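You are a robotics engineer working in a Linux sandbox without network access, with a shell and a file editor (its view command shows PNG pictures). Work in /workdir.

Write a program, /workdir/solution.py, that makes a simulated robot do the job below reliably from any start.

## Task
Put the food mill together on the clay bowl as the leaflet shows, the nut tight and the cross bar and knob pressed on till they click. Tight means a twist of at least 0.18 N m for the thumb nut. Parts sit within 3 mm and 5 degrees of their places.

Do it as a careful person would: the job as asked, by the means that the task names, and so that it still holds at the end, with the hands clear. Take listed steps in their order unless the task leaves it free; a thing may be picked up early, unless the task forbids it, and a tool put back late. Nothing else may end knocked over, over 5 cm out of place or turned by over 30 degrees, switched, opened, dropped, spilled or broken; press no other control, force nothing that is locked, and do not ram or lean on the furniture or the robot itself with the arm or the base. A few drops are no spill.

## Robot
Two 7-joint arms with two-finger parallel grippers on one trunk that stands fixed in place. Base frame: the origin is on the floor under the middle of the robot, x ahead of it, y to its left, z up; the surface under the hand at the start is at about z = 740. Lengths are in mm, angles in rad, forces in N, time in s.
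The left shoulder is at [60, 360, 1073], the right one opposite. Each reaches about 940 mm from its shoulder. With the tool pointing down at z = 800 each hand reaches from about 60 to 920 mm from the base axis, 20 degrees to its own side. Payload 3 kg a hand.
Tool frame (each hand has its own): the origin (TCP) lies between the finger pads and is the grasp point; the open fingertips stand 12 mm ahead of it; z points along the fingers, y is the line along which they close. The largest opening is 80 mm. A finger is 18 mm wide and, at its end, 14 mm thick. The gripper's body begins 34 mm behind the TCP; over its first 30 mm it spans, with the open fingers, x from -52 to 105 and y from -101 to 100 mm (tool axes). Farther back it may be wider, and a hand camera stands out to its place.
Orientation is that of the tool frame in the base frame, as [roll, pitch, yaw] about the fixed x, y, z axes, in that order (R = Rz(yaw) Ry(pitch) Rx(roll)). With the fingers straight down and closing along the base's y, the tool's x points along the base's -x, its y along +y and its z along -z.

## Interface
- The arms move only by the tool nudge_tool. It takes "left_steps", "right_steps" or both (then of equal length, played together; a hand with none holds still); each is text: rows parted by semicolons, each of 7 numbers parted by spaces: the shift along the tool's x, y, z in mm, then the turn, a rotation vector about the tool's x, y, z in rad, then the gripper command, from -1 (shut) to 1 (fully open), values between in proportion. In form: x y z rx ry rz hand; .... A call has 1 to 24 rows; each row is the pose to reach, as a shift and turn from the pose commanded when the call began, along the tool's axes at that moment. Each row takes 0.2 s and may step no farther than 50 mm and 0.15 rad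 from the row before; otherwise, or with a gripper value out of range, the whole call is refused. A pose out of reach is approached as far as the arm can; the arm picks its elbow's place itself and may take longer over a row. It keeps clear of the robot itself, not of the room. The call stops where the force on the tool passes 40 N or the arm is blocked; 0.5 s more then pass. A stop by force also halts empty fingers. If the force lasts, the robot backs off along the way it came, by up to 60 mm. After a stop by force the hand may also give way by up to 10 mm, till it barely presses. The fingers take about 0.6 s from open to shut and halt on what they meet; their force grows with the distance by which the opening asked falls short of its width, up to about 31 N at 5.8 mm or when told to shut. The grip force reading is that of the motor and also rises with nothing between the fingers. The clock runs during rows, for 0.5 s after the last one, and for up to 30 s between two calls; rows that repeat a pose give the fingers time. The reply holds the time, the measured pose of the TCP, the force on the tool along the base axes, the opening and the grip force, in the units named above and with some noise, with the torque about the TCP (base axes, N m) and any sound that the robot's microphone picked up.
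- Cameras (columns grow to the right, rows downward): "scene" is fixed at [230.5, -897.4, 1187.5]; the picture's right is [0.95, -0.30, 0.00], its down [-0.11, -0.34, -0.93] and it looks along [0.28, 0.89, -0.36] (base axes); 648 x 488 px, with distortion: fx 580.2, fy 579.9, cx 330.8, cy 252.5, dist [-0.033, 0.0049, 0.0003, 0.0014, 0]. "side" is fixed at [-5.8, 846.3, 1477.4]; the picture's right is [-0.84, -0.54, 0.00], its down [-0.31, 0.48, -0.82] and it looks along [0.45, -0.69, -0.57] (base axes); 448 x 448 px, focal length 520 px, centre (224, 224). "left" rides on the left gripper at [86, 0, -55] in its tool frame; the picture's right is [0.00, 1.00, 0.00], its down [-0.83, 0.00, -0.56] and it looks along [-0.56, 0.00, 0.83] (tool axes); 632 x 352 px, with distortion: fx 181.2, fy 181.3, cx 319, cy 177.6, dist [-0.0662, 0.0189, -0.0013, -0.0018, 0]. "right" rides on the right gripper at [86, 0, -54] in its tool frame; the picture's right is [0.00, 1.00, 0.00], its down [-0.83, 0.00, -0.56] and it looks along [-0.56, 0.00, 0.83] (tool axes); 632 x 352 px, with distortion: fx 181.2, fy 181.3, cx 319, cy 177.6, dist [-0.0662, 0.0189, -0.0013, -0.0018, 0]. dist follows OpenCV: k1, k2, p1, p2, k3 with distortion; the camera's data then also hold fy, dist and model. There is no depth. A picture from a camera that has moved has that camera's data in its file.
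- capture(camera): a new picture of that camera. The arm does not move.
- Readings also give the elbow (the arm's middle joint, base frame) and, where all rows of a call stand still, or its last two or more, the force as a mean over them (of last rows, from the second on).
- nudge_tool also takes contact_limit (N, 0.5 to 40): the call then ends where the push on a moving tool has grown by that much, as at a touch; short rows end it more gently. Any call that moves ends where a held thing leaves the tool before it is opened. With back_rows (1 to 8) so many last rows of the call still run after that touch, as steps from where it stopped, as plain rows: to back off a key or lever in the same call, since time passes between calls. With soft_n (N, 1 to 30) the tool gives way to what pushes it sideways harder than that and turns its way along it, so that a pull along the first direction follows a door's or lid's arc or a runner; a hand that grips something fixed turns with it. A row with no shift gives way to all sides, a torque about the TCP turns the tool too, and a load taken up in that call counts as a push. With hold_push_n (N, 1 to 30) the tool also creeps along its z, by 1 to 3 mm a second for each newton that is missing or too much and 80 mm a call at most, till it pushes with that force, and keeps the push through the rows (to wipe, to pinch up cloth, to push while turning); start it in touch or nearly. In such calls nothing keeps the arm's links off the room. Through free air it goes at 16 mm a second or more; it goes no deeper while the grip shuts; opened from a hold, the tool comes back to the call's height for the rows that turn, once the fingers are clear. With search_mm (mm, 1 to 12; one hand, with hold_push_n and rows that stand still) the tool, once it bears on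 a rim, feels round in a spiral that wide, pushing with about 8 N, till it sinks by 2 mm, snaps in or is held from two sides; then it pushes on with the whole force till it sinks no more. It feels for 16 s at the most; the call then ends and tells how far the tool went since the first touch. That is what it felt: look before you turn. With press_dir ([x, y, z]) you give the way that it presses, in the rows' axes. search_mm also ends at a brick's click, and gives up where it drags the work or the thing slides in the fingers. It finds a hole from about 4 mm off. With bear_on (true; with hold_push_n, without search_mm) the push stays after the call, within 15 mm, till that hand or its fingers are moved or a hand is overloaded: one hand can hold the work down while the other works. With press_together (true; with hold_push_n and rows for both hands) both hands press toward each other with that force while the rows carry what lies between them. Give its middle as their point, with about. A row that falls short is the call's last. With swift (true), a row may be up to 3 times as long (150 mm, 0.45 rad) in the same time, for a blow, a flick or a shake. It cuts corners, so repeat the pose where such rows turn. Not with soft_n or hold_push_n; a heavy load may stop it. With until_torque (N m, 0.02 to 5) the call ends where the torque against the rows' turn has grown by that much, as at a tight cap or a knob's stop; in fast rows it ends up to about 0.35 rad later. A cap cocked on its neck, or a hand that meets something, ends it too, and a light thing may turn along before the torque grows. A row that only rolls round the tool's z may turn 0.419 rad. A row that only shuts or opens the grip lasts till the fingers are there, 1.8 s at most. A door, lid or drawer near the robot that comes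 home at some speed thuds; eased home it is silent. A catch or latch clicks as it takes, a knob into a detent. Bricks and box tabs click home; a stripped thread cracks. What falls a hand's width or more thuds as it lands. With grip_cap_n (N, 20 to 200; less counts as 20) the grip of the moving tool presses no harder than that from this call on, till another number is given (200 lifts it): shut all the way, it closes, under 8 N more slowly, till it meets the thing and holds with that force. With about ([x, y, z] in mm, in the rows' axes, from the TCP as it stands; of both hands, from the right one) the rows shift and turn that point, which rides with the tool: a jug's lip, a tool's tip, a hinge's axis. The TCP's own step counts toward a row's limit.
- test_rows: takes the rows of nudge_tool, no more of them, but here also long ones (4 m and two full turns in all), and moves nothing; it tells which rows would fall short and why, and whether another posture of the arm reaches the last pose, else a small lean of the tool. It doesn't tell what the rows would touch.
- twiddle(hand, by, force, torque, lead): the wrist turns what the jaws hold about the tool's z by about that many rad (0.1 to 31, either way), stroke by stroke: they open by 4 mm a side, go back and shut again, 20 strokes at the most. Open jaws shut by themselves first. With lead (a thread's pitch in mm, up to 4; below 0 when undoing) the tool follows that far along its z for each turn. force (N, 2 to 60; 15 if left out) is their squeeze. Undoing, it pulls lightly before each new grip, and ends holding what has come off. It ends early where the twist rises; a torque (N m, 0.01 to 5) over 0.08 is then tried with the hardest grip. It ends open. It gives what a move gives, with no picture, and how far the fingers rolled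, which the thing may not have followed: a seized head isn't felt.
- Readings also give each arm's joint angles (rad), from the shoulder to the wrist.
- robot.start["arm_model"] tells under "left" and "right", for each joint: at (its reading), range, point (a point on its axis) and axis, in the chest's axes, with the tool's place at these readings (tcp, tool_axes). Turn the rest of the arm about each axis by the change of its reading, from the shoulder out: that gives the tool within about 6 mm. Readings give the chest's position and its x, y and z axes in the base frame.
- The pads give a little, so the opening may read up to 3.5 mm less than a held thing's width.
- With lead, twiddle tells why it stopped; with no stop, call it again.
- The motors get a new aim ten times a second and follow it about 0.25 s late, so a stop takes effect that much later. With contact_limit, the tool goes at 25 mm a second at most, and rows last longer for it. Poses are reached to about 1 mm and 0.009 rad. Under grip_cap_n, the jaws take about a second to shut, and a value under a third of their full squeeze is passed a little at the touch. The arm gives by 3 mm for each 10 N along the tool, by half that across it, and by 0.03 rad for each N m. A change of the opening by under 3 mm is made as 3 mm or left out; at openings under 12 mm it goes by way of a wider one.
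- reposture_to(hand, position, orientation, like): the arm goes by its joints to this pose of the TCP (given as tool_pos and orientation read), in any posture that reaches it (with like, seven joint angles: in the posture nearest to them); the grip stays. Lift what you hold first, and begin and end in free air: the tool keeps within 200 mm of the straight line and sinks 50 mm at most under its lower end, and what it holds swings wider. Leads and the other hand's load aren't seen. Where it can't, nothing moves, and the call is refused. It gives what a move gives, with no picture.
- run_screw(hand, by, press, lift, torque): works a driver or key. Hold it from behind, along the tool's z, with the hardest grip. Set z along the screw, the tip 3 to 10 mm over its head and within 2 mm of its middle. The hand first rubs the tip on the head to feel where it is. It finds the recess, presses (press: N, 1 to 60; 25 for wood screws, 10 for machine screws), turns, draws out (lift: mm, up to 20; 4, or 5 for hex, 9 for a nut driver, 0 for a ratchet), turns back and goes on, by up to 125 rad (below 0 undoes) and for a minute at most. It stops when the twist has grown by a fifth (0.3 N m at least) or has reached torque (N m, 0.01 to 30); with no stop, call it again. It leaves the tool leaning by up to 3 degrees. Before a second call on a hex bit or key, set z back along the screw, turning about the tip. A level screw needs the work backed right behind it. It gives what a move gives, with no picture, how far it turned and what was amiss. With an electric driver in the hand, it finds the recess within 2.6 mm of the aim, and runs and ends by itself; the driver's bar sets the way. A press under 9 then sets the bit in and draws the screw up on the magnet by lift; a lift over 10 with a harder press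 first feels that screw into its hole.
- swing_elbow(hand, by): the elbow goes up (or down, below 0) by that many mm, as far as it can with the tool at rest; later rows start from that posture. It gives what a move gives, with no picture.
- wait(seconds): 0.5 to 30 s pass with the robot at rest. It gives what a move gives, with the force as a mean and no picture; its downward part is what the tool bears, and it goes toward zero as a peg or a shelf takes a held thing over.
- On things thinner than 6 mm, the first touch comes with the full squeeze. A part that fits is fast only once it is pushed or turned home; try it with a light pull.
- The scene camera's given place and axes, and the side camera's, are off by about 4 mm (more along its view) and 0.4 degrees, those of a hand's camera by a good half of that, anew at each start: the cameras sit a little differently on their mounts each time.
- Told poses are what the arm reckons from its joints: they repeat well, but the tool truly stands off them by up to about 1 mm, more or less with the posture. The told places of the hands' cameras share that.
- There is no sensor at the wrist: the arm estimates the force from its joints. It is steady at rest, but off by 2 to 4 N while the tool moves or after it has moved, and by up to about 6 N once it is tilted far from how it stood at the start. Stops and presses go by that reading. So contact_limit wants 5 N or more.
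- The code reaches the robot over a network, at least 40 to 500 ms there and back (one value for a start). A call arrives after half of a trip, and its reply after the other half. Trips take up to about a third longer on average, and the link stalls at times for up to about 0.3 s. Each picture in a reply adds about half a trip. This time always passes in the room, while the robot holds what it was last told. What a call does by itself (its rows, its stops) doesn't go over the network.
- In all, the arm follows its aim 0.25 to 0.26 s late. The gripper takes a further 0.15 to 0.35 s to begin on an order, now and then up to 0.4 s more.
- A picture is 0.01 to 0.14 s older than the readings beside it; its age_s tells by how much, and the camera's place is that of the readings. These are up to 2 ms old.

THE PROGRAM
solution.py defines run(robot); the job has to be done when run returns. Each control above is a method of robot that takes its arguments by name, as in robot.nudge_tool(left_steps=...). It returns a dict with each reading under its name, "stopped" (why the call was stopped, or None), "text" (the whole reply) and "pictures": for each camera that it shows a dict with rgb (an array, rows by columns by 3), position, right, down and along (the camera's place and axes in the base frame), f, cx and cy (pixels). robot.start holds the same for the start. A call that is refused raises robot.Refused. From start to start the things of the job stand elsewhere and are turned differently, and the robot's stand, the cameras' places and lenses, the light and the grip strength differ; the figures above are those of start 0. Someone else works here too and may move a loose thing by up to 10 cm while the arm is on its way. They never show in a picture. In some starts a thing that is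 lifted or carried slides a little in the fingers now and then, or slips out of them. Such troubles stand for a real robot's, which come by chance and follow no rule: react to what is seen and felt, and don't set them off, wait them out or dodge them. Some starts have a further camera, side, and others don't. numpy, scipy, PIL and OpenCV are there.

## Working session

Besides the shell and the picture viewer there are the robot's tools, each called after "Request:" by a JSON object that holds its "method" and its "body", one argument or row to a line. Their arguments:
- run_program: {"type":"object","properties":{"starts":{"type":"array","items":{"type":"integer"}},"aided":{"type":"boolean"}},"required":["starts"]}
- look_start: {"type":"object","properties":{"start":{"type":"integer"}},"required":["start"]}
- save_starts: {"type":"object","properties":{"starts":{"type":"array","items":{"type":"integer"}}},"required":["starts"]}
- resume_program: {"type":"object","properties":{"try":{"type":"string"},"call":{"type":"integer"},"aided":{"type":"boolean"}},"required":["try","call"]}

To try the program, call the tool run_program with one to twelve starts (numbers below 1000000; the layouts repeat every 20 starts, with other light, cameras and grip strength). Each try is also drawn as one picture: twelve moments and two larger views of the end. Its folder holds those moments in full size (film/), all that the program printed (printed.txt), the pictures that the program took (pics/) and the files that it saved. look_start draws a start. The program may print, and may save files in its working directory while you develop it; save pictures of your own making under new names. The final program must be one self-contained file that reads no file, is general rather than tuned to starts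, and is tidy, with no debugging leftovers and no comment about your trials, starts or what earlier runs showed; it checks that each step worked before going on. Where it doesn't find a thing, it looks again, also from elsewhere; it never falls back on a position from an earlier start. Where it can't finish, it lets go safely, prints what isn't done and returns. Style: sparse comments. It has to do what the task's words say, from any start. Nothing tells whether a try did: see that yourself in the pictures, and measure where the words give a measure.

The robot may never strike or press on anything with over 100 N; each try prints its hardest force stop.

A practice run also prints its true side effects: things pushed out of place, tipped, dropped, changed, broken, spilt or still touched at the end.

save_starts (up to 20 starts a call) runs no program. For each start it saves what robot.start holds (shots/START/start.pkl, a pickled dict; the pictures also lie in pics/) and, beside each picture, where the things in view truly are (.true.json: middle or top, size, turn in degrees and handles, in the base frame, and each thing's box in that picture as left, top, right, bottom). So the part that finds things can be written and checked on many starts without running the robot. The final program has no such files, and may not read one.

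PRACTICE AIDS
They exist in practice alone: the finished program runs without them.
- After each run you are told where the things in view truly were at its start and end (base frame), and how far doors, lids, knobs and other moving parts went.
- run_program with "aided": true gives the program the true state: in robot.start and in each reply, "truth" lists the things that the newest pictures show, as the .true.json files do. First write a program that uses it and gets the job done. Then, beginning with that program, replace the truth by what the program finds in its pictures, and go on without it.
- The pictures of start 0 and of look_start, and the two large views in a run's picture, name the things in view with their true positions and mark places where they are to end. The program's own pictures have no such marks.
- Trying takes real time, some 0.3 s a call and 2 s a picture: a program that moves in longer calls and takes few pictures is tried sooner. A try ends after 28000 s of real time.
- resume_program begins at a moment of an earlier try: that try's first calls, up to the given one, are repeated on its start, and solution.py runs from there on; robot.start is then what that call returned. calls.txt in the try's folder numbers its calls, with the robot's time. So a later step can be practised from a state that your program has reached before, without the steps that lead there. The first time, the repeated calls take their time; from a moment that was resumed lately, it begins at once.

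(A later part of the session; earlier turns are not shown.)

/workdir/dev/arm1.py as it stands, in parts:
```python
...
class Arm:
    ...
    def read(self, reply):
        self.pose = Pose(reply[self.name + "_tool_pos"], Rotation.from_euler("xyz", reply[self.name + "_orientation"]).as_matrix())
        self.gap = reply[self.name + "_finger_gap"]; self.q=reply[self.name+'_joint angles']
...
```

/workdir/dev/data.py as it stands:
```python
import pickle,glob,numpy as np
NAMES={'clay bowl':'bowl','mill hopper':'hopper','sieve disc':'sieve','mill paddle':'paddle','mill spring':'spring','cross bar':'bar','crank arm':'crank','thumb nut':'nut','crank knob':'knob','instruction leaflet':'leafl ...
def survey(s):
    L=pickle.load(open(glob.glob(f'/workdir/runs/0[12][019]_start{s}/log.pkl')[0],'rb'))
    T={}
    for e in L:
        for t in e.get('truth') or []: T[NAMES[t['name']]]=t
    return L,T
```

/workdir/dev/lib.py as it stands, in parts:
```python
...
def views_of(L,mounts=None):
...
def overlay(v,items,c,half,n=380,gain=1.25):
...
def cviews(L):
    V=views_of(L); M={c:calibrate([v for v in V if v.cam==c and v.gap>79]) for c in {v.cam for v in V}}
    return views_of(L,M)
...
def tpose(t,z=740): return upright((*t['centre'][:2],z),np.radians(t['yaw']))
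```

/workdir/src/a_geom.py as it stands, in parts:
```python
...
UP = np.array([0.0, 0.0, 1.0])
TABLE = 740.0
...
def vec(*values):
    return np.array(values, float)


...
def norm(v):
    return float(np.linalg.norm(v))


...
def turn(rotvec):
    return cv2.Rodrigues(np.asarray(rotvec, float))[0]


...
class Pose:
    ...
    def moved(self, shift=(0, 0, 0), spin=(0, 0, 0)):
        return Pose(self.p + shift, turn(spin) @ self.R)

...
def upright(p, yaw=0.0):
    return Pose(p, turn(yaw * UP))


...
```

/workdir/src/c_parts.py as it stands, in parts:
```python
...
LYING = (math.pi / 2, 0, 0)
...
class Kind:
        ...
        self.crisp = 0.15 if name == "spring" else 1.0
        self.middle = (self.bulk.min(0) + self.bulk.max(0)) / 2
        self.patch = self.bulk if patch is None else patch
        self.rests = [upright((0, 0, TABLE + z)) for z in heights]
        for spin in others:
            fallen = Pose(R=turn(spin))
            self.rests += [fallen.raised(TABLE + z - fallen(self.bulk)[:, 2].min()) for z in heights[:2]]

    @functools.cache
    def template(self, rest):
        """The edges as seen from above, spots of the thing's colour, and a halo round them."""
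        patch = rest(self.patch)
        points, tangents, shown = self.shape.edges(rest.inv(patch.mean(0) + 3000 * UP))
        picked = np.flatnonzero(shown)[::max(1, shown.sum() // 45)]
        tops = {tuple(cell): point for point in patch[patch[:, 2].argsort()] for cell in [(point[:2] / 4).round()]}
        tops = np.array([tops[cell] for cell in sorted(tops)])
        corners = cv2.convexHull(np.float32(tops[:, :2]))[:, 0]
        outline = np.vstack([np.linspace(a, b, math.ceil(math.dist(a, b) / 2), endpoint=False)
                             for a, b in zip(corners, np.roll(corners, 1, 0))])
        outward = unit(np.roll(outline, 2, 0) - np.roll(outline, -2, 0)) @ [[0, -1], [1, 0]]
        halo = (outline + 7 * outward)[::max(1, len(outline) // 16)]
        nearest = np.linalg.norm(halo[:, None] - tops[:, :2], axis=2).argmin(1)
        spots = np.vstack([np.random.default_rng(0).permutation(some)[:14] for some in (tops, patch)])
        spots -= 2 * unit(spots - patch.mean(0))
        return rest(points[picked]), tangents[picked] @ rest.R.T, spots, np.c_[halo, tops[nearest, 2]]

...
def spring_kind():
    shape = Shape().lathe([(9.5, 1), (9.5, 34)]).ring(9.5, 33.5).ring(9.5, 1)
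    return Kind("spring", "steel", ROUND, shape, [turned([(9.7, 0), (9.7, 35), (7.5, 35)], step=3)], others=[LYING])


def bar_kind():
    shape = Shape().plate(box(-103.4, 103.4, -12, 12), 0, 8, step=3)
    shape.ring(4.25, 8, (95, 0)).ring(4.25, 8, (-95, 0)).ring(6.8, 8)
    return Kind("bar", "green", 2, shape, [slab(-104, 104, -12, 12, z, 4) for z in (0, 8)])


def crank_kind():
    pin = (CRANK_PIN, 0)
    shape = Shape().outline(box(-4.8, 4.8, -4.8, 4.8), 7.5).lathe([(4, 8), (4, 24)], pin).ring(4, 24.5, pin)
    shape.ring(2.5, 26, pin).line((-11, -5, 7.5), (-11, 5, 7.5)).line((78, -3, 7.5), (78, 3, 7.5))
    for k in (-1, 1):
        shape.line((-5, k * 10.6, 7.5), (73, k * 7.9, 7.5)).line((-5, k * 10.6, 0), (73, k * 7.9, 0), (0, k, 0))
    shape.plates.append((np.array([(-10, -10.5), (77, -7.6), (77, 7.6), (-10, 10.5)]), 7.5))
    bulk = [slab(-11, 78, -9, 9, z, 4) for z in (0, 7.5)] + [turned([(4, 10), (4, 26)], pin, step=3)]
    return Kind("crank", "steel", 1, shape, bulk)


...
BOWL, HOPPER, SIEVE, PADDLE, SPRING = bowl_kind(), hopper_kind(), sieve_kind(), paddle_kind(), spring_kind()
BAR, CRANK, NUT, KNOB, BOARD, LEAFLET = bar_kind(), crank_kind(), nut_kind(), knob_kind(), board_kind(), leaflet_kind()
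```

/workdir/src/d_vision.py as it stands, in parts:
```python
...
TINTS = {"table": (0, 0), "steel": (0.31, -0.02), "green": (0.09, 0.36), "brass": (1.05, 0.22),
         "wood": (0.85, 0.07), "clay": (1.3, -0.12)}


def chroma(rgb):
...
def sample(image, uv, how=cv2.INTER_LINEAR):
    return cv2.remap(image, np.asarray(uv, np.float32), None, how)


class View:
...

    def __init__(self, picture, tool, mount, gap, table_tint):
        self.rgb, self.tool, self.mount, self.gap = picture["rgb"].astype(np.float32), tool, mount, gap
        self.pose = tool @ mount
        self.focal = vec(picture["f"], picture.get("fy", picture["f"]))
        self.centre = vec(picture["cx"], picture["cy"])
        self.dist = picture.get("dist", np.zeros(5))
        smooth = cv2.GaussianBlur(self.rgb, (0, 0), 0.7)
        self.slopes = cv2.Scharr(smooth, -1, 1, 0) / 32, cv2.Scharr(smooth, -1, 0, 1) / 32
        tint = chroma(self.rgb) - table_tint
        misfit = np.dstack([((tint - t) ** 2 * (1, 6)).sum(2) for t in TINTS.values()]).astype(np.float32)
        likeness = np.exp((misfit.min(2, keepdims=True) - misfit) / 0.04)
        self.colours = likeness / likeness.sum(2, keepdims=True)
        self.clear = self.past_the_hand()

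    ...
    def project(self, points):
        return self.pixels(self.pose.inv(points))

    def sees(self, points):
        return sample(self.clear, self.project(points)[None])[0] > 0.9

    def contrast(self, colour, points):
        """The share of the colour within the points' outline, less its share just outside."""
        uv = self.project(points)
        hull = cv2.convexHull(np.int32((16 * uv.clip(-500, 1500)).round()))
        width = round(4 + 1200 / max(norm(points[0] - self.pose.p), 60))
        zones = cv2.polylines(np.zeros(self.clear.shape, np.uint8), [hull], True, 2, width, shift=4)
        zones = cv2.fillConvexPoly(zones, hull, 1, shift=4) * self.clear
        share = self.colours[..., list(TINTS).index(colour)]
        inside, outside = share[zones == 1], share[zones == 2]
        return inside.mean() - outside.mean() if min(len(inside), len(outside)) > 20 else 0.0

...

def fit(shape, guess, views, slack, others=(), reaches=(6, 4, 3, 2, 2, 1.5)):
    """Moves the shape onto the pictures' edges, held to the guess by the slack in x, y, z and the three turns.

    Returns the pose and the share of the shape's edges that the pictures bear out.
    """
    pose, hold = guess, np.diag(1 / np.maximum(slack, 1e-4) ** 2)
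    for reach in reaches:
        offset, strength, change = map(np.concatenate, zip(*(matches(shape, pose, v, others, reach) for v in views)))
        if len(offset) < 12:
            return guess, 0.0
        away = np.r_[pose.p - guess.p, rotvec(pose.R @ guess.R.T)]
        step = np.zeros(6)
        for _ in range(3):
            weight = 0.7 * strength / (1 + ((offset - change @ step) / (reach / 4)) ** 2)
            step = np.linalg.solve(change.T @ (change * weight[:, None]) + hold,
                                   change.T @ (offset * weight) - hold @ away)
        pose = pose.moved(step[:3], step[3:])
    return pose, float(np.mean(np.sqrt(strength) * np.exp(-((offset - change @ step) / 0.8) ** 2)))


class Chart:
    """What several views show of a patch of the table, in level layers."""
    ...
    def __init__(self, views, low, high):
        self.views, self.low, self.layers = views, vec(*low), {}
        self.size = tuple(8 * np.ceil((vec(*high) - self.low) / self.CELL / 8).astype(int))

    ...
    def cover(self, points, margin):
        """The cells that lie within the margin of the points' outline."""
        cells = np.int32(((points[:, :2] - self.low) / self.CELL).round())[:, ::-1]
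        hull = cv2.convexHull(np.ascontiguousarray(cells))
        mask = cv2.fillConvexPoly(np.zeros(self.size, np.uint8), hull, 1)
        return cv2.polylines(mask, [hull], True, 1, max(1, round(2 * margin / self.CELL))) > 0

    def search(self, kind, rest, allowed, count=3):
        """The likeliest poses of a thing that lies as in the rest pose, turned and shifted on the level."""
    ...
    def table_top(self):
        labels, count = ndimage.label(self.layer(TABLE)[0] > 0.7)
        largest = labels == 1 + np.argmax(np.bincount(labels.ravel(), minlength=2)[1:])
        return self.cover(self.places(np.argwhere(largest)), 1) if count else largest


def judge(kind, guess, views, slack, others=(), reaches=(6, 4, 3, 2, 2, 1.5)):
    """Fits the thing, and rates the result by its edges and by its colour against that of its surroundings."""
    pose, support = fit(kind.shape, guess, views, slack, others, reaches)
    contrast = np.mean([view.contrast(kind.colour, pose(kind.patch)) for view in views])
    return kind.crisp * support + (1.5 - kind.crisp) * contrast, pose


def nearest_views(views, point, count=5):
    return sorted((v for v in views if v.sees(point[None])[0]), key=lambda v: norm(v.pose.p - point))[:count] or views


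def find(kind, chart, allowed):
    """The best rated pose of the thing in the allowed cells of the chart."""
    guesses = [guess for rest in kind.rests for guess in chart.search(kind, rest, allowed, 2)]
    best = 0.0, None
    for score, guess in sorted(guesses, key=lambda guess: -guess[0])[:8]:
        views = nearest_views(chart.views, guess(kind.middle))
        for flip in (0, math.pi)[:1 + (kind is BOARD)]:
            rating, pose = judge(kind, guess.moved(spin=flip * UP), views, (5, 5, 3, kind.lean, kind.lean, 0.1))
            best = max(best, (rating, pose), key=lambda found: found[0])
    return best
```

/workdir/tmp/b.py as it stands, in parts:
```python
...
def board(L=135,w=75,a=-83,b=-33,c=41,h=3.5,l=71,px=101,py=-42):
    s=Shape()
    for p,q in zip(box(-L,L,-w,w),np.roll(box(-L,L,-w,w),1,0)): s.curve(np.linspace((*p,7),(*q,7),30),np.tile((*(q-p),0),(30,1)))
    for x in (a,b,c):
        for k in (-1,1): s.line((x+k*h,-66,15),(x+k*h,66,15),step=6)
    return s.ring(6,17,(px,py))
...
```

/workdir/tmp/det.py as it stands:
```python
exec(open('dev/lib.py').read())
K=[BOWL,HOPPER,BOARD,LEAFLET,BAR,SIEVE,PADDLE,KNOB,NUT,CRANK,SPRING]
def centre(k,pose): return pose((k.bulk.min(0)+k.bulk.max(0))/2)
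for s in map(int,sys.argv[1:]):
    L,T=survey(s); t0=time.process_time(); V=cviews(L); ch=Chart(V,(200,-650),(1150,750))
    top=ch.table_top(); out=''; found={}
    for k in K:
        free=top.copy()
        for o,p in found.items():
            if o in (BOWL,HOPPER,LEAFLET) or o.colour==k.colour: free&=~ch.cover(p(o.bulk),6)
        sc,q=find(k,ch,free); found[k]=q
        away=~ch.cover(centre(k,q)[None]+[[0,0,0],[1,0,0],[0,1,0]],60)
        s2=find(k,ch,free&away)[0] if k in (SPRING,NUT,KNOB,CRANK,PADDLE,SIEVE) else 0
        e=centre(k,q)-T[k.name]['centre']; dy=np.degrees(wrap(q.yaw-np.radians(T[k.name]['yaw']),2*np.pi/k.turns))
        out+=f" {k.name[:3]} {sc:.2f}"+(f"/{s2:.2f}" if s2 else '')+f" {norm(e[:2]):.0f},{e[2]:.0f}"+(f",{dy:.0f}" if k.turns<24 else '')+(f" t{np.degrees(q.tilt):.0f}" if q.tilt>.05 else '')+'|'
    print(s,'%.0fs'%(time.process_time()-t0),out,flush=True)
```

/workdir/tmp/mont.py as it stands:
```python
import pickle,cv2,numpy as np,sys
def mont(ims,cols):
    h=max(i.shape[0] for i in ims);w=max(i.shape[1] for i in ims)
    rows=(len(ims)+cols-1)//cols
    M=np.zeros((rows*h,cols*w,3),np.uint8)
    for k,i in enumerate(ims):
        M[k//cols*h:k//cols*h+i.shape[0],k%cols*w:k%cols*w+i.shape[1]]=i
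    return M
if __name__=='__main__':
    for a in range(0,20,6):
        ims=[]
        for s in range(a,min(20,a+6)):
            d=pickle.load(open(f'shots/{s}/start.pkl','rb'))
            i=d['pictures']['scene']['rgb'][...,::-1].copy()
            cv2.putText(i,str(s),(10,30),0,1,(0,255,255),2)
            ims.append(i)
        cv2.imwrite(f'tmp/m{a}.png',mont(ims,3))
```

View /workdir/tmp/a.png

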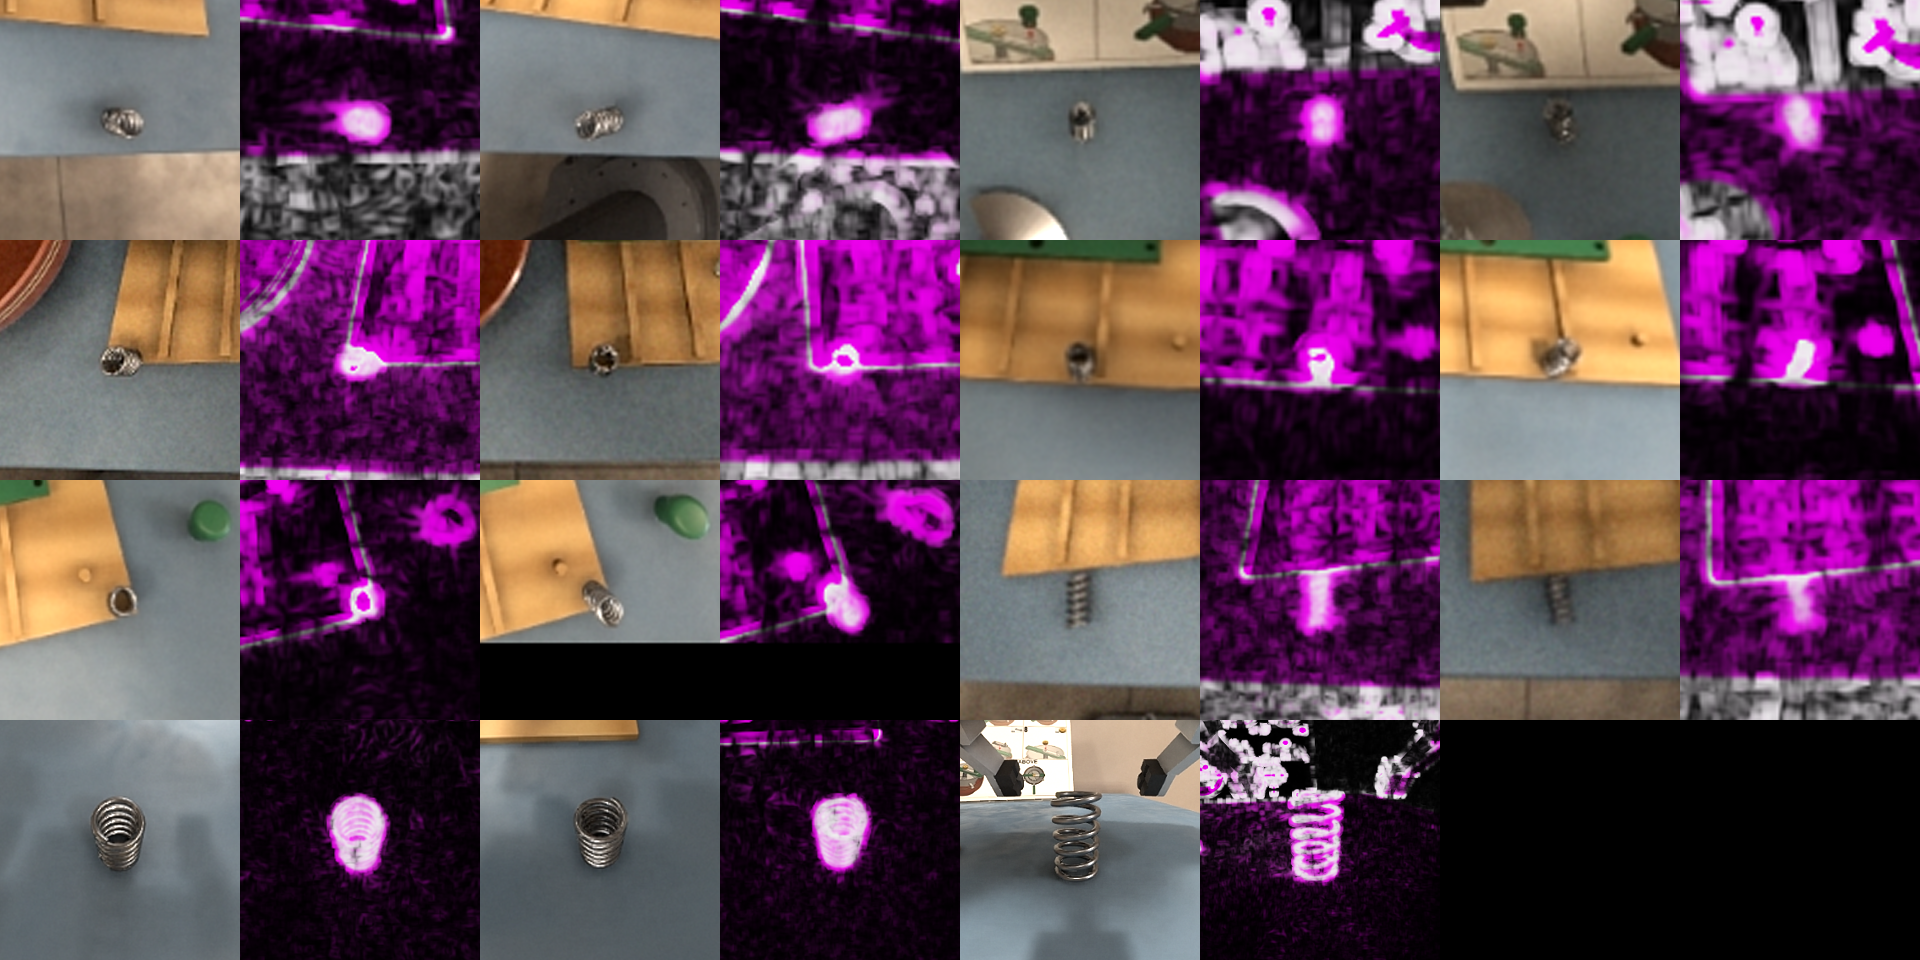

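```bash
cd /workdir && cat > tmp/a.py <<'E'
exec(open('dev/lib.py').read())
def tex(v):
    g=np.log(v.rgb.mean(2)+20); g=cv2.GaussianBlur(g,(0,0),.7)
    return np.sqrt(np.maximum(cv2.cornerMinEigenVal(g,4,3),0))*1000
for s in range(20,40):
    L,T=survey(s); V=views_of(L); c=vec(*T['spring']['centre']); b=tpose(T['board']); W=nearest_views(V,c,4); o=[]
    P=c+np.mgrid[-1:2,-1:2,-1:2].reshape(3,-1).T*[5,5,8]
    for v in W:
        t=tex(v); f=lambda Q:sample(t,v.project(Q)[None])[0]
        Q=b(BOARD.shape.points); Q=Q[v.sees(Q)]; R=vec(600,700,740)*0+b(BOARD.patch)+[0,0,0]
        o.append((np.median(f(P)),np.percentile(f(Q),80) if len(Q) else 0,np.median(t[v.colours[...,0]>.8])))
    print(s,np.round(o).T.astype(int).tolist())
E
python3 tmp/a.py
```

```text
20 [[107, 106, 95, 98], [36, 38, 44, 42], [5, 5, 9, 5]]
21 [[147, 115, 128, 104], [38, 45, 29, 35], [11, 11, 7, 7]]
22 [[97, 93, 73, 39], [32, 29, 42, 29], [4, 5, 4, 4]]
23 [[90, 55, 77, 77], [26, 24, 33, 42], [9, 8, 9, 9]]
24 [[126, 58, 55, 124], [40, 42, 46, 26], [10, 11, 6, 5]]
25 [[144, 56, 108, 80], [32, 30, 37, 43], [6, 10, 6, 9]]
26 [[201, 123, 102, 157], [67, 36, 50, 50], [4, 4, 4, 4]]
27 [[106, 131, 127, 115], [36, 33, 47, 40], [10, 10, 10, 7]]
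28 [[151, 170, 53, 99], [39, 36, 37, 52], [7, 7, 5, 7]]
29 [[124, 129, 71, 73], [42, 47, 61, 59], [7, 5, 9, 9]]
30 [[177, 107, 44, 66], [0, 0, 27, 36], [6, 4, 3, 6]]
31 [[165, 138, 150, 74], [36, 41, 40, 35], [11, 11, 11, 10]]
32 [[121, 132, 81, 57], [44, 0, 34, 50], [4, 4, 4, 4]]
33 [[179, 81, 45, 118], [64, 41, 81, 0], [7, 7, 8, 6]]
34 [[152, 181, 109, 94], [48, 55, 42, 53], [11, 12, 5, 5]]
35 [[127, 54, 77, 88], [46, 47, 44, 34], [4, 3, 4, 4]]
36 [[224, 93, 84, 91], [33, 44, 51, 52], [3, 4, 5, 4]]
37 [[235, 124, 129, 126], [37, 48, 37, 65], [7, 5, 5, 7]]
38 [[202, 100, 74, 69], [42, 42, 33, 58], [5, 4, 4, 5]]
39 [[74, 87, 79, 63], [30, 31, 43, 50], [4, 4, 4, 5]]
```

```bash
cd /workdir && python3 - <<'E'
s=open('/workdir/src/d_vision.py').read()
s=s.replace('''         "wood": (0.85, 0.07), "clay": (1.3, -0.12)}
''','''         "wood": (0.85, 0.07), "clay": (1.3, -0.12)}
COLOURS = [*TINTS, "coil"]
''')
s=s.replace('''        self.colours = likeness / likeness.sum(2, keepdims=True)
''','''        shares = likeness / likeness.sum(2, keepdims=True)
        sparkle = np.sqrt(np.abs(cv2.cornerMinEigenVal(np.log(smooth.mean(2) + 20), 4, 3)))
        self.colours = np.dstack([shares, np.clip(sparkle / 0.06 - 0.4, 0, 1) * (0.3 + 0.7 * shares[..., 1])])
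''')
s=s.replace("list(TINTS).index(","COLOURS.index(")
a=s.index('def find(')
s=s[:a]+'''def find(kind, chart, allowed, board=None):
    """The best rated pose of the thing in the allowed cells of the chart."""
    on_board = beside_board = allowed
    if board is not None and kind is not BOARD:
        on_board = allowed & chart.cover(board(BOARD.patch), 4)
        beside_board = allowed & ~chart.cover(board(BOARD.patch * 0.95), 1)
    guesses = []
    for rest in kind.rests:
        raised = rest(kind.bulk)[:, 2].min() > TABLE + 4
        guesses += chart.search(kind, rest, on_board if raised else beside_board, 2)
    best = 0.0, None
    for _, guess in sorted(guesses, key=lambda guess: -guess[0])[:8]:
        views = nearest_views(chart.views, guess(kind.middle))
        for flip in (0, math.pi)[:1 + (kind is BOARD)]:
            best = max(best, judge(kind, guess.moved(spin=flip * UP), views, kind.slack), key=lambda found: found[0])
    return best
'''
open('/workdir/src/d_vision.py','w').write(s)
s=open('/workdir/src/c_parts.py').read()
a=s.index('    def __init__'); b=s.index('    @functools.cache')
s=s[:a]+'''    def __init__(self, name, colour, turns, shape, bulk, patch=None, heights=(0, 7), fallen=(),
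                 slack=(5, 5, 2, 0.01, 0.01, 0.1), crisp=1.0):
        self.name, self.colour, self.turns, self.shape, self.bulk = name, colour, turns, shape, np.vstack(bulk)
        self.patch, self.slack, self.crisp = self.bulk if patch is None else patch, slack, crisp
        self.middle = (self.bulk.min(0) + self.bulk.max(0)) / 2
        self.rests = []
        for spin, z in itertools.product(((0, 0, 0), *fallen), heights):
            pose = Pose(R=turn(spin))
            self.rests.append(pose.moved(np.r_[-pose(self.middle)[:2], TABLE + z - pose(self.bulk)[:, 2].min()]))

'''+s[b:]
s=s.replace('''"spring", "steel"''','''"spring", "coil"''').replace("others=[LYING])","fallen=[LYING],\n                slack=(0.4, 0.4, 0.1, 0.003, 0.003, 0.01), crisp=0.1)")
s=s.replace("for z in (0, 8)])","for z in (0, 8)], heights=(0, 15))")
s=s.replace('''"steel", 1, shape, bulk)''','''"steel", 1, shape, bulk, heights=(0, 7, 15), slack=(5, 5, 4, 0.1, 0.1, 0.1))''')
open('/workdir/src/c_parts.py','w').write(s)
s=open('tmp/det.py').read()
s=s.replace("o.colour==k.colour","o.colour==k.colour or (k is SPRING and o is not BOARD)").replace("find(k,ch,free)","find(k,ch,free,found.get(BOARD))").replace("find(k,ch,free&away)","find(k,ch,free&away,found.get(BOARD))").replace("out+=f","if k in (SPRING,NUT,CRANK,SIEVE) or norm(e[:2])>4 or (k.turns<24 and abs(dy)>3): out+=f")
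open('tmp/det.py','w').write(s)
E
(python3 tmp/det.py 20 21 22 23 24 25 26 27 28 29 > tmp/o1.txt 2>&1 & python3 tmp/det.py 30 31 32 33 34 35 36 37 38 39 > tmp/o2.txt 2>&1; wait); cat tmp/o1.txt tmp/o2.txt
```

```text
20 18s  sie 0.94/0.44 2,1| nut 1.03/0.36 2,0| cra 0.99/0.38 2,-0,1 t3| spr 0.50/0.28 7,-7 t90|
21 19s  boa 0.88 2,-0,-180| sie 0.98/0.46 1,1| nut 0.95/0.37 1,0| cra 0.93/0.47 2,-1,-0| spr 0.51/0.18 5,-7 t90|
22 20s  sie 0.90/0.40 2,1| nut 0.90/0.34 1,-1| cra 0.69/0.33 2,-2,-0 t4| spr 0.36/0.17 3,-7 t90|
23 20s  sie 1.01/0.38 1,1| nut 0.75/0.35 1,1| cra 0.98/0.37 1,-0,-0| spr 0.39/0.27 4,-7 t90|
24 20s  sie 0.92/0.43 0,2| nut 0.90/0.36 1,1| cra 0.85/0.39 1,1,-0| spr 0.56/0.33 6,-0 t90|
25 20s  sie 0.87/0.43 2,1| nut 0.91/0.36 1,-0| cra 0.90/0.36 1,0,-0| spr 0.43/0.30 6,-7 t90|
26 20s  sie 0.57/0.43 2,4| nut 0.91/0.42 1,-2| cra 0.70/0.36 1,-1,179| spr 0.56/0.26 4,-7 t90|
27 20s  sie 1.02/0.43 2,1| nut 0.79/0.36 3,-2| cra 0.68/0.38 3,1,-177 t6| spr 0.62/0.26 6,-7 t90|
28 20s  sie 0.86/0.46 1,-1| nut 0.96/0.40 1,-0| cra 0.65/0.37 1,0,-179 t5| spr 0.55/0.29 4,-7 t90|
29 21s  sie 0.80/0.44 1,1| nut 0.95/0.37 1,0| cra 0.88/0.36 2,-0,0 t8| spr 0.55/0.25 4,-7 t90|
30 18s  sie 0.83/0.47 2,-2| nut 0.78/0.36 3,-0| cra 0.93/0.43 3,-4,0| spr 0.40/0.23 4,-7 t90|
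31 19s  sie 0.88/0.43 0,-1| nut 0.97/0.34 0,-2| cra 0.95/0.39 0,-2,-0 t3| spr 0.52/0.11 6,-7 t90|
32 19s  sie 0.76/0.44 2,-4| nut 1.00/0.47 1,-0| cra 0.81/0.45 2,-2,0 t3| spr 0.43/0.23 6,-7 t90|
33 19s  sie 0.78/0.44 2,-0| nut 0.78/0.32 4,-1| cra 0.80/0.35 5,-6,-0 t4| spr 0.39/0.21 4,-7 t90|
34 20s  sie 0.99/0.46 1,1| nut 0.93/0.39 3,0| cra 0.94/0.37 2,-1,-0 t10| spr 0.58/0.20 5,-7 t90|
35 20s  sie 0.92/0.40 1,2| nut 0.47/0.40 70,-4| cra 0.92/0.33 0,-1,-1 t11| spr 0.39/0.32 7,-7 t90|
36 20s  sie 0.96/0.44 1,1| nut 0.99/0.33 1,0| cra 1.00/0.35 2,-1,0| spr 0.53/0.13 5,-7 t90|
37 19s  sie 0.87/0.43 0,1| nut 0.95/0.36 2,0| cra 0.91/0.36 1,-1,-0 t3| spr 0.71/0.33 2,1|
38 20s  sie 0.83/0.49 2,-1| nut 0.82/0.32 2,0| cra 0.90/0.38 1,3,0| spr 0.38/0.20 4,-7 t90|
39 21s  sie 0.95/0.44 2,0| nut 0.89/0.39 2,0| cra 0.91/0.37 2,1,-0 t4| spr 0.39/0.32 7,-7 t90|
```

```bash
cd /workdir && python3 - <<'E'
s=open('/workdir/src/d_vision.py').read()
s=s.replace("np.log(smooth.mean(2) + 20), 4, 3)","np.log(smooth.mean(2) + 20), 3, 3)").replace("sparkle / 0.06 - 0.4","sparkle / 0.04 - 0.4")
s=s.replace('''        width = round(4 + 1200 / max(norm(points[0] - self.pose.p), 60))
        zones = cv2.polylines(np.zeros(self.clear.shape, np.uint8), [hull], True, 2, width, shift=4)
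''','''        zones = np.zeros(self.clear.shape, np.uint8)
        for zone, width in ((2, round(8 + 1200 / max(norm(points[0] - self.pose.p), 60))), (0, 3)):
            cv2.polylines(zones, [hull], True, zone, width, shift=4)
''')
s=s.replace('''        for flip in (0, math.pi)[:1 + (kind is BOARD)]:
            best = max(best, judge(kind, guess.moved(spin=flip * UP), views, kind.slack), key=lambda found: found[0])
''','''        flipped = guess @ upright(2 * kind.middle * (1, 1, 0), math.pi)
        for start in (guess, flipped)[:1 + (kind in (BOARD, CRANK))]:
            best = max(best, judge(kind, start, views, kind.slack), key=lambda found: found[0])
''')
s=s.replace("reaches=(6, 4, 3, 2, 2, 1.5)","reaches=(6, 6, 4, 3, 2, 2, 1.5)")
open('/workdir/src/d_vision.py','w').write(s)
E
(python3 tmp/det.py 20 21 22 23 24 25 26 27 28 29 > tmp/o1.txt 2>&1 & python3 tmp/det.py 30 31 32 33 34 35 36 37 38 39 > tmp/o2.txt 2>&1; wait); cat tmp/o1.txt tmp/o2.txt
```

```text
20 22s  sie 0.98/0.45 2,1| nut 1.03/0.36 2,0| cra 1.04/0.42 2,-0,1 t3| spr 0.61/0.11 7,-7 t90|
21 24s  boa 0.89 2,-0,-180| sie 1.01/0.48 1,1| nut 0.95/0.37 1,0| cra 0.94/0.49 2,-0,-0| spr 0.62/0.16 7,-7 t90|
22 23s  sie 0.94/0.42 2,1| nut 0.90/0.34 1,-1| cra 0.73/0.42 2,-2,-0 t4| spr 0.47/0.30 4,-7 t90|
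23 24s  sie 1.04/0.43 1,1| nut 0.75/0.35 1,1| cra 1.01/0.39 1,-0,-0| spr 0.49/0.31 4,-7 t90|
24 23s  sie 0.96/0.45 0,2| nut 0.90/0.36 1,1| cra 0.89/0.40 1,1,-0| spr 0.42/0.39 13,-0 t90|
25 23s  sie 0.92/0.45 2,1| nut 0.91/0.36 1,-0| cra 0.95/0.41 1,0,-0| spr 0.54/0.32 6,-7 t90|
26 22s  sie 0.61/0.46 2,4| nut 0.91/0.42 1,-2| cra 0.85/0.40 2,-1,0| spr 0.71/0.32 4,-7 t90|
27 22s  sie 1.05/0.44 2,1| nut 0.79/0.37 3,-2| cra 0.89/0.43 1,0,0 t7| spr 0.71/0.35 8,-7 t90|
28 23s  sie 0.90/0.48 1,-1| nut 0.95/0.41 1,-0| cra 0.83/0.40 1,-1,0 t4| spr 0.67/0.29 4,-7 t90|
29 22s  sie 0.82/0.45 1,1| nut 0.95/0.36 1,0| cra 0.91/0.39 2,-0,0 t8| spr 0.62/0.45 6,-7 t90|
30 23s  sie 0.86/0.48 2,-2| nut 0.78/0.35 3,-0| cra 0.97/0.46 3,-4,0| spr 0.53/0.29 4,-7 t90|
31 24s  sie 0.91/0.46 0,-1| nut 0.97/0.35 0,-2| cra 0.99/0.40 0,-2,-0 t3| spr 0.64/0.15 6,-7 t90|
32 23s  sie 0.81/0.45 2,-3| nut 1.00/0.47 1,-0| cra 0.85/0.41 2,-2,0 t3| spr 0.57/0.34 4,-7 t90|
33 24s  sie 0.83/0.46 2,-0| nut 0.79/0.31 4,-1| cra 0.83/0.37 3,-5,-0 t6| spr 0.53/0.32 4,-7 t90|
34 23s  sie 1.03/0.48 1,1| nut 0.93/0.39 3,0| cra 0.94/0.44 2,-1,-0 t10| spr 0.71/0.13 6,-7 t90|
35 22s  sie 0.93/0.41 1,2| nut 0.47/0.40 70,-4| cra 0.96/0.38 0,-1,-1 t11| spr 0.51/0.33 7,-7 t90|
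36 22s  sie 0.99/0.45 1,1| nut 0.99/0.33 1,0| cra 1.03/0.37 2,-1,0| spr 0.68/0.23 7,-7 t90|
37 21s  sie 0.85/0.44 1,-2| nut 0.95/0.37 2,0| cra 0.94/0.38 1,-1,-0 t3| spr 0.79/0.32 2,1|
38 23s  sie 0.89/0.51 2,-1| nut 0.82/0.32 2,0| cra 0.95/0.39 1,3,0| spr 0.63/0.10 5,0|
39 22s  sie 0.99/0.46 2,-0| nut 0.89/0.39 2,0| cra 0.94/0.40 2,1,-0 t5| spr 0.86/0.44 1,1|
```

```bash
cd /workdir && cat > tmp/a.py <<'E'
exec(open('dev/lib.py').read())
ims=[]
for s in (20,21,24,31):
    L,T=survey(s); V=cviews(L); c=vec(*T['spring']['centre']); ch=Chart(V,c[:2]-48,c[:2]+48); al=np.ones(ch.size,bool)
    W=nearest_views(V,c)
    for r in SPRING.rests:
        for sc,g in ch.search(SPRING,r,al,1):
            j,p=judge(SPRING,g,W,SPRING.slack)
            print(s,round(sc,2),round(j,2),p(SPRING.middle)-c,round(p.tilt,1),np.round([v.contrast('coil',p(SPRING.patch)) for v in W],2))
    for v in W:
        u=copy.copy(v); u.rgb=200*np.dstack([v.colours[...,6]]*3); ims.append(overlay(u,[(SPRING.shape,tpose(T['spring']))],c,50,240,1.2))
L,T=survey(21); V=cviews(L); b=tpose(T['board']); W=nearest_views(V,b.p)
print(judge(BOARD,b,W,BOARD.slack)[0],judge(BOARD,b.moved(spin=np.pi*UP),W,BOARD.slack)[0])
ch=Chart(V,(200,-650),(1150,750))
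for sc,g in ch.search(BOARD,BOARD.rests[0],ch.table_top(),2): print(sc,g.p-b.p,g.yaw-b.yaw,judge(BOARD,g,W,BOARD.slack)[0],judge(BOARD,g.moved(spin=np.pi*UP),W,BOARD.slack)[0])
cv2.imwrite('tmp/a.png',mont(ims,5))
E
python3 tmp/a.py
```

```text
20 0.12 0.93 [-1.36 -0.14  7.5 ] 0.0 [0.72 0.61 0.62 0.63]
20 0.29 0.61 [-1.75 -8.08 -7.3 ] 1.6 [0.56 0.36 0.6  0.18]
20 0.28 0.68 [-4.1   3.86 -0.29] 1.6 [0.52 0.49 0.4  0.48]
21 0.27 0.61 [ 2.33  3.94 -7.31] 1.6 [0.43 0.47 0.47 0.43 0.31]
21 0.28 0.63 [ 0.11  3.99 -0.3 ] 1.6 [0.39 0.5  0.45 0.41 0.44]
24 0.1 0.29 [15.85  6.03  7.5 ] 0.0 [0.28 0.32 0.17 0.24 0.  ]
24 0.1 0.23 [11.98  8.08 14.5 ] 0.0 [0.22 0.28 0.18 0.11 0.  ]
24 0.24 0.28 [14.07 -0.04 -0.3 ] 1.6 [ 0.38  0.26  0.2   0.2  -0.06]
24 0.21 0.51 [ 5.84 -0.14  6.69] 1.6 [0.55 0.39 0.33 0.3  0.19]
31 0.26 0.64 [ 0.02 -6.01 -7.3 ] 1.6 [0.45 0.55 0.48 0.44 0.35]
31 0.28 0.68 [ 0.07 -3.98 -0.29] 1.6 [0.47 0.53 0.52 0.46 0.38]
1.0453163 0.87790453
1.0815558433532715 [-1.  0. -7.] 0.020467031579864292 0.87928474 0.8861127
0.8402325510978699 [-45.   6.  -7.] -0.02473617734347555 0.6474922 0.5887517
```

View /workdir/tmp/a.png

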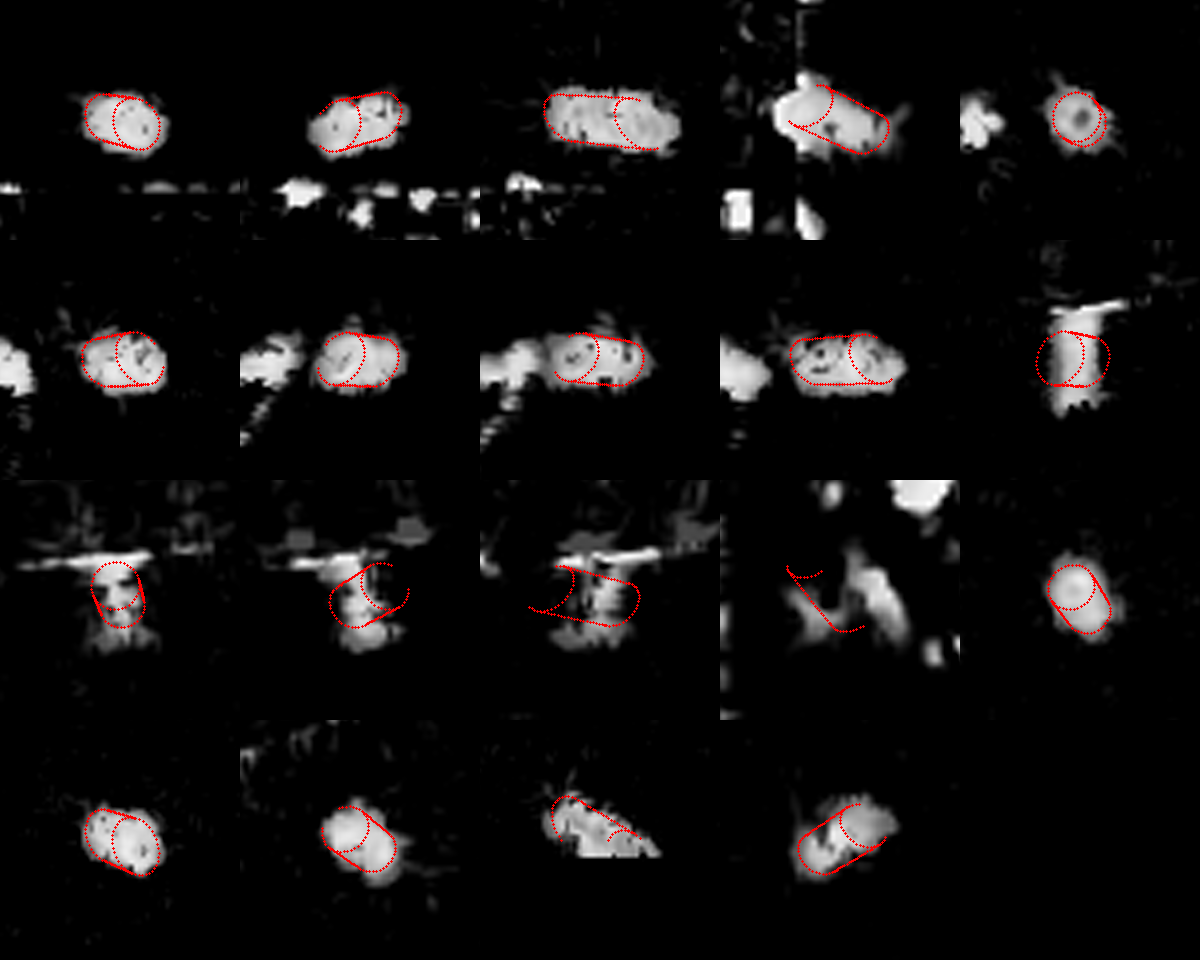

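```bash
cd /workdir && python3 - <<'E'
exec(open('dev/lib.py').read())
print(np.linalg.norm(SPRING.template(SPRING.rests[0])[3][:,:2],axis=1).mean())
s=open('/workdir/src/c_parts.py').read()
s=s.replace("@ [[0, -1], [1, 0]]","@ [[0, 1], [-1, 0]]")
s=s.replace('''            self.rests.append(pose.moved(np.r_[-pose(self.middle)[:2], TABLE + z - pose(self.bulk)[:, 2].min()]))''','''            lowest = min(0, pose(self.bulk)[:, 2].min())
            self.rests.append(pose.moved(np.r_[-pose(self.middle)[:2], TABLE + z - lowest]))''')
open('/workdir/src/c_parts.py','w').write(s)
s=open('/workdir/src/d_vision.py').read()
s=s.replace("    if board is not None and kind is not BOARD:\n","    if board is not None and len(kind.rests) > 1:\n")
open('/workdir/src/d_vision.py','w').write(s)
exec(open('dev/lib.py').read())
print(np.linalg.norm(SPRING.template(SPRING.rests[0])[3][:,:2],axis=1).mean())
E
sed -i 's/raised = rest(kind.bulk)\[:, 2\].min() > TABLE + 4/raised = rest(kind.bulk)[:, 2].min() > TABLE + 4/' src/d_vision.py
(python3 tmp/det.py 20 21 22 23 24 25 26 27 28 29 > tmp/o1.txt 2>&1 & python3 tmp/det.py 30 31 32 33 34 35 36 37 38 39 > tmp/o2.txt 2>&1; wait); cat tmp/o1.txt tmp/o2.txt
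```

```text
6.173438093093374
12.766674214506867
20 21s  boa 0.68 18,5,0| sie 0.98/0.45 2,1| nut 1.03/0.36 2,0| cra 0.44/1.04 221,1,160 t13| spr 1.02/0.54 1,0|
21 20s  sie 1.02/0.46 1,1| nut 0.95/0.37 1,0| cra 0.94/0.49 2,-0,-0| spr 0.92/0.31 1,1|
22 20s  boa 0.68 20,4,0| sie 0.94/0.42 2,1| nut 0.90/0.34 1,-1| cra 0.42/0.39 272,3,-5 t10| spr 0.81/0.45 1,1|
23 19s  sie 1.04/0.43 1,1| nut 0.75/0.35 1,1| cra 1.01/0.75 1,-0,-0| spr 0.78/0.31 0,1|
24 19s  sie 0.96/0.44 0,2| nut 0.90/0.36 1,1| cra 0.89/0.60 1,1,-0| spr 0.44/0.33 11,7|
25 18s  sie 0.92/0.45 2,1| nut 0.91/0.36 1,-0| cra 0.95/0.38 1,0,-0| spr 0.80/0.31 0,1|
26 19s  boa 0.71 7,1,3| sie 0.61/0.46 2,4| nut 0.91/0.42 1,-2| cra 0.36/0.41 286,18,115 t10| spr 0.94/0.50 1,0|
27 20s  boa 0.69 45,3,0| sie 1.05/0.44 2,1| nut 0.79/0.37 3,-2| cra 0.89/0.43 1,0,0 t7| spr 0.94/0.08 2,1|
28 20s  hop 0.45 85,2,180| boa 0.66 17,4,0| sie 0.90/0.48 1,-1| nut 0.95/0.41 1,-0| cra 0.40/0.83 394,2,89 t10| spr 0.87/0.49 2,1|
29 19s  boa 0.69 45,3,0| bar 0.21 134,-9,0| sie 0.82/0.45 1,1| nut 0.95/0.36 1,0| cra 0.91/0.39 2,-0,0 t8| spr 0.90/0.32 0,1|
30 20s  hop 0.54 84,1,180| boa 0.72 18,1,-0| sie 0.86/0.48 2,-2| nut 0.78/0.36 3,-0| cra 0.46/0.40 197,-1,43 t5| spr 0.77/0.48 1,0|
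31 19s  sie 0.91/0.43 0,-1| nut 0.97/0.35 0,-2| cra 0.99/0.40 0,-2,-0 t3| spr 0.94 2,1|
32 19s  boa 0.61 17,2,-0| sie 0.81/0.46 2,-3| nut 1.00/0.47 1,-0| cra 0.84/0.42 2,-2,0 t3| spr 0.84/0.39 0,1|
33 19s  sie 0.83/0.46 2,-0| nut 0.79/0.31 4,-1| cra 0.83/0.56 5,-5,-0 t4| spr 0.80/0.09 2,1|
34 18s  boa 0.69 16,3,-0| sie 1.03/0.48 1,1| nut 0.93/0.39 3,0| cra 0.44/0.94 84,-10,-146 t14| spr 0.95/0.55 2,0|
35 18s  hop 0.53 2,0,5| boa 0.69 17,5,-0| sie 0.93/0.44 1,2| nut 0.47/0.41 70,-4| cra 0.45/0.41 169,-9,104 t11| spr 0.75/0.68 2,1|
36 18s  hop 0.54 86,3,180| boa 0.68 46,3,-0| sie 0.99/0.44 1,1| nut 0.99/0.32 1,0| cra 1.03/0.36 2,-1,0| spr 0.87/0.16 3,8|
37 19s  sie 0.85/0.43 1,-2| nut 0.95/0.37 2,0| cra 0.94/0.38 1,-1,-0 t3| spr 0.81/0.33 2,0|
38 20s  hop 0.48 84,3,-179| boa 0.72 42,2,-0| sie 0.89/0.51 1,-1| nut 0.82/0.29 2,0| cra 0.35/0.95 193,1,-165 t9| spr 0.70/0.49 4,1|
39 19s  boa 0.76 45,5,-0| sie 0.99/0.46 2,-0| nut 0.89/0.39 2,0| cra 0.37/0.94 295,1,159 t5| spr 0.86/0.57 1,1|
```

```bash
cd /workdir && sed -i 's/zip(corners, np.roll(corners, 1, 0))/zip(corners, np.roll(corners, -1, 0))/' src/c_parts.py && python3 - <<'E'
exec(open('dev/lib.py').read())
print(np.linalg.norm(SPRING.template(SPRING.rests[0])[3][:,:2],axis=1).mean(), BAR.template(BAR.rests[0])[3].max(0))
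E
(python3 tmp/det.py 20 21 22 23 24 25 26 27 28 29 > tmp/o1.txt 2>&1 & python3 tmp/det.py 30 31 32 33 34 35 36 37 38 39 > tmp/o2.txt 2>&1; wait); cat tmp/o1.txt tmp/o2.txt
```

```text
15.097744275301718 [111.  19. 748.]
20 20s  sie 0.98/0.45 2,1| nut 1.03/0.36 2,0| cra 1.04/0.42 2,-0,1 t3| spr 1.02/0.28 1,0|
21 19s  sie 1.02/0.46 1,1| nut 0.95/0.37 1,0| cra 0.94/0.49 2,-0,-0| spr 0.92/0.28 1,1|
22 19s  sie 0.94/0.42 2,1| nut 0.90/0.34 1,-1| cra 0.73/0.42 2,-2,-0 t4| spr 0.81/0.31 1,1|
23 20s  sie 1.04/0.43 1,1| nut 0.75/0.35 1,1| cra 1.01/0.35 1,-0,-0| spr 0.78/0.38 0,1|
24 19s  sie 0.96/0.44 0,2| nut 0.90/0.36 1,1| cra 0.89/0.40 1,1,-0| spr 0.60/0.33 1,-0 t90|
25 20s  sie 0.92/0.45 2,1| nut 0.91/0.36 1,-0| cra 0.95/0.41 1,0,-0| spr 0.80/0.35 0,1|
26 21s  sie 0.61/0.46 2,4| nut 0.91/0.42 1,-2| cra 0.85/0.40 2,-1,0| spr 0.94/0.34 1,0|
27 22s  sie 1.05/0.44 2,1| nut 0.79/0.37 3,-2| cra 0.89/0.43 1,0,0 t7| spr 0.94/0.35 2,1|
28 23s  sie 0.90/0.48 1,-1| nut 0.95/0.41 1,-0| cra 0.83/0.40 1,-1,0 t4| spr 0.86/0.33 0,0|
29 22s  sie 0.82/0.45 1,1| nut 0.95/0.36 1,0| cra 0.91/0.41 2,-0,0 t8| spr 0.89/0.51 1,0|
30 20s  sie 0.86/0.48 2,-2| nut 0.78/0.35 3,-0| cra 0.97/0.46 3,-4,0| spr 0.75/0.39 2,1|
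31 19s  sie 0.91/0.43 0,-1| nut 0.97/0.35 0,-2| cra 0.99/0.40 0,-2,-0 t3| spr 0.93/0.37 2,1|
32 19s  sie 0.81/0.46 2,-3| nut 1.00/0.47 1,-0| cra 0.85/0.41 2,-2,0 t3| spr 0.86/0.46 2,0|
33 19s  sie 0.83/0.46 2,-0| nut 0.79/0.31 4,-1| cra 0.83/0.36 3,-5,-0 t6| spr 0.81/0.32 2,1|
34 19s  sie 1.03/0.48 1,1| nut 0.93/0.39 3,0| cra 0.94/0.45 2,-1,-0 t10| spr 0.94/0.27 2,0|
35 19s  sie 0.93/0.44 1,2| nut 0.47/0.41 70,-4| cra 0.96/0.38 0,-1,-1 t11| spr 0.77/0.40 1,1|
36 21s  sie 0.99/0.44 1,1| nut 0.99/0.33 1,0| cra 1.03/0.37 2,-1,0| spr 0.96/0.32 3,1|
37 21s  sie 0.85/0.43 1,-2| nut 0.95/0.37 2,0| cra 0.94/0.38 1,-1,-0 t3| spr 0.81/0.44 2,0|
38 23s  sie 0.89/0.51 1,-1| nut 0.82/0.32 2,0| cra 0.95/0.36 1,3,0| spr 0.72/0.08 3,0|
39 22s  sie 0.99/0.46 2,-0| nut 0.89/0.39 2,0| cra 0.94/0.40 2,1,-0 t5| spr 0.86/0.45 1,1|
```

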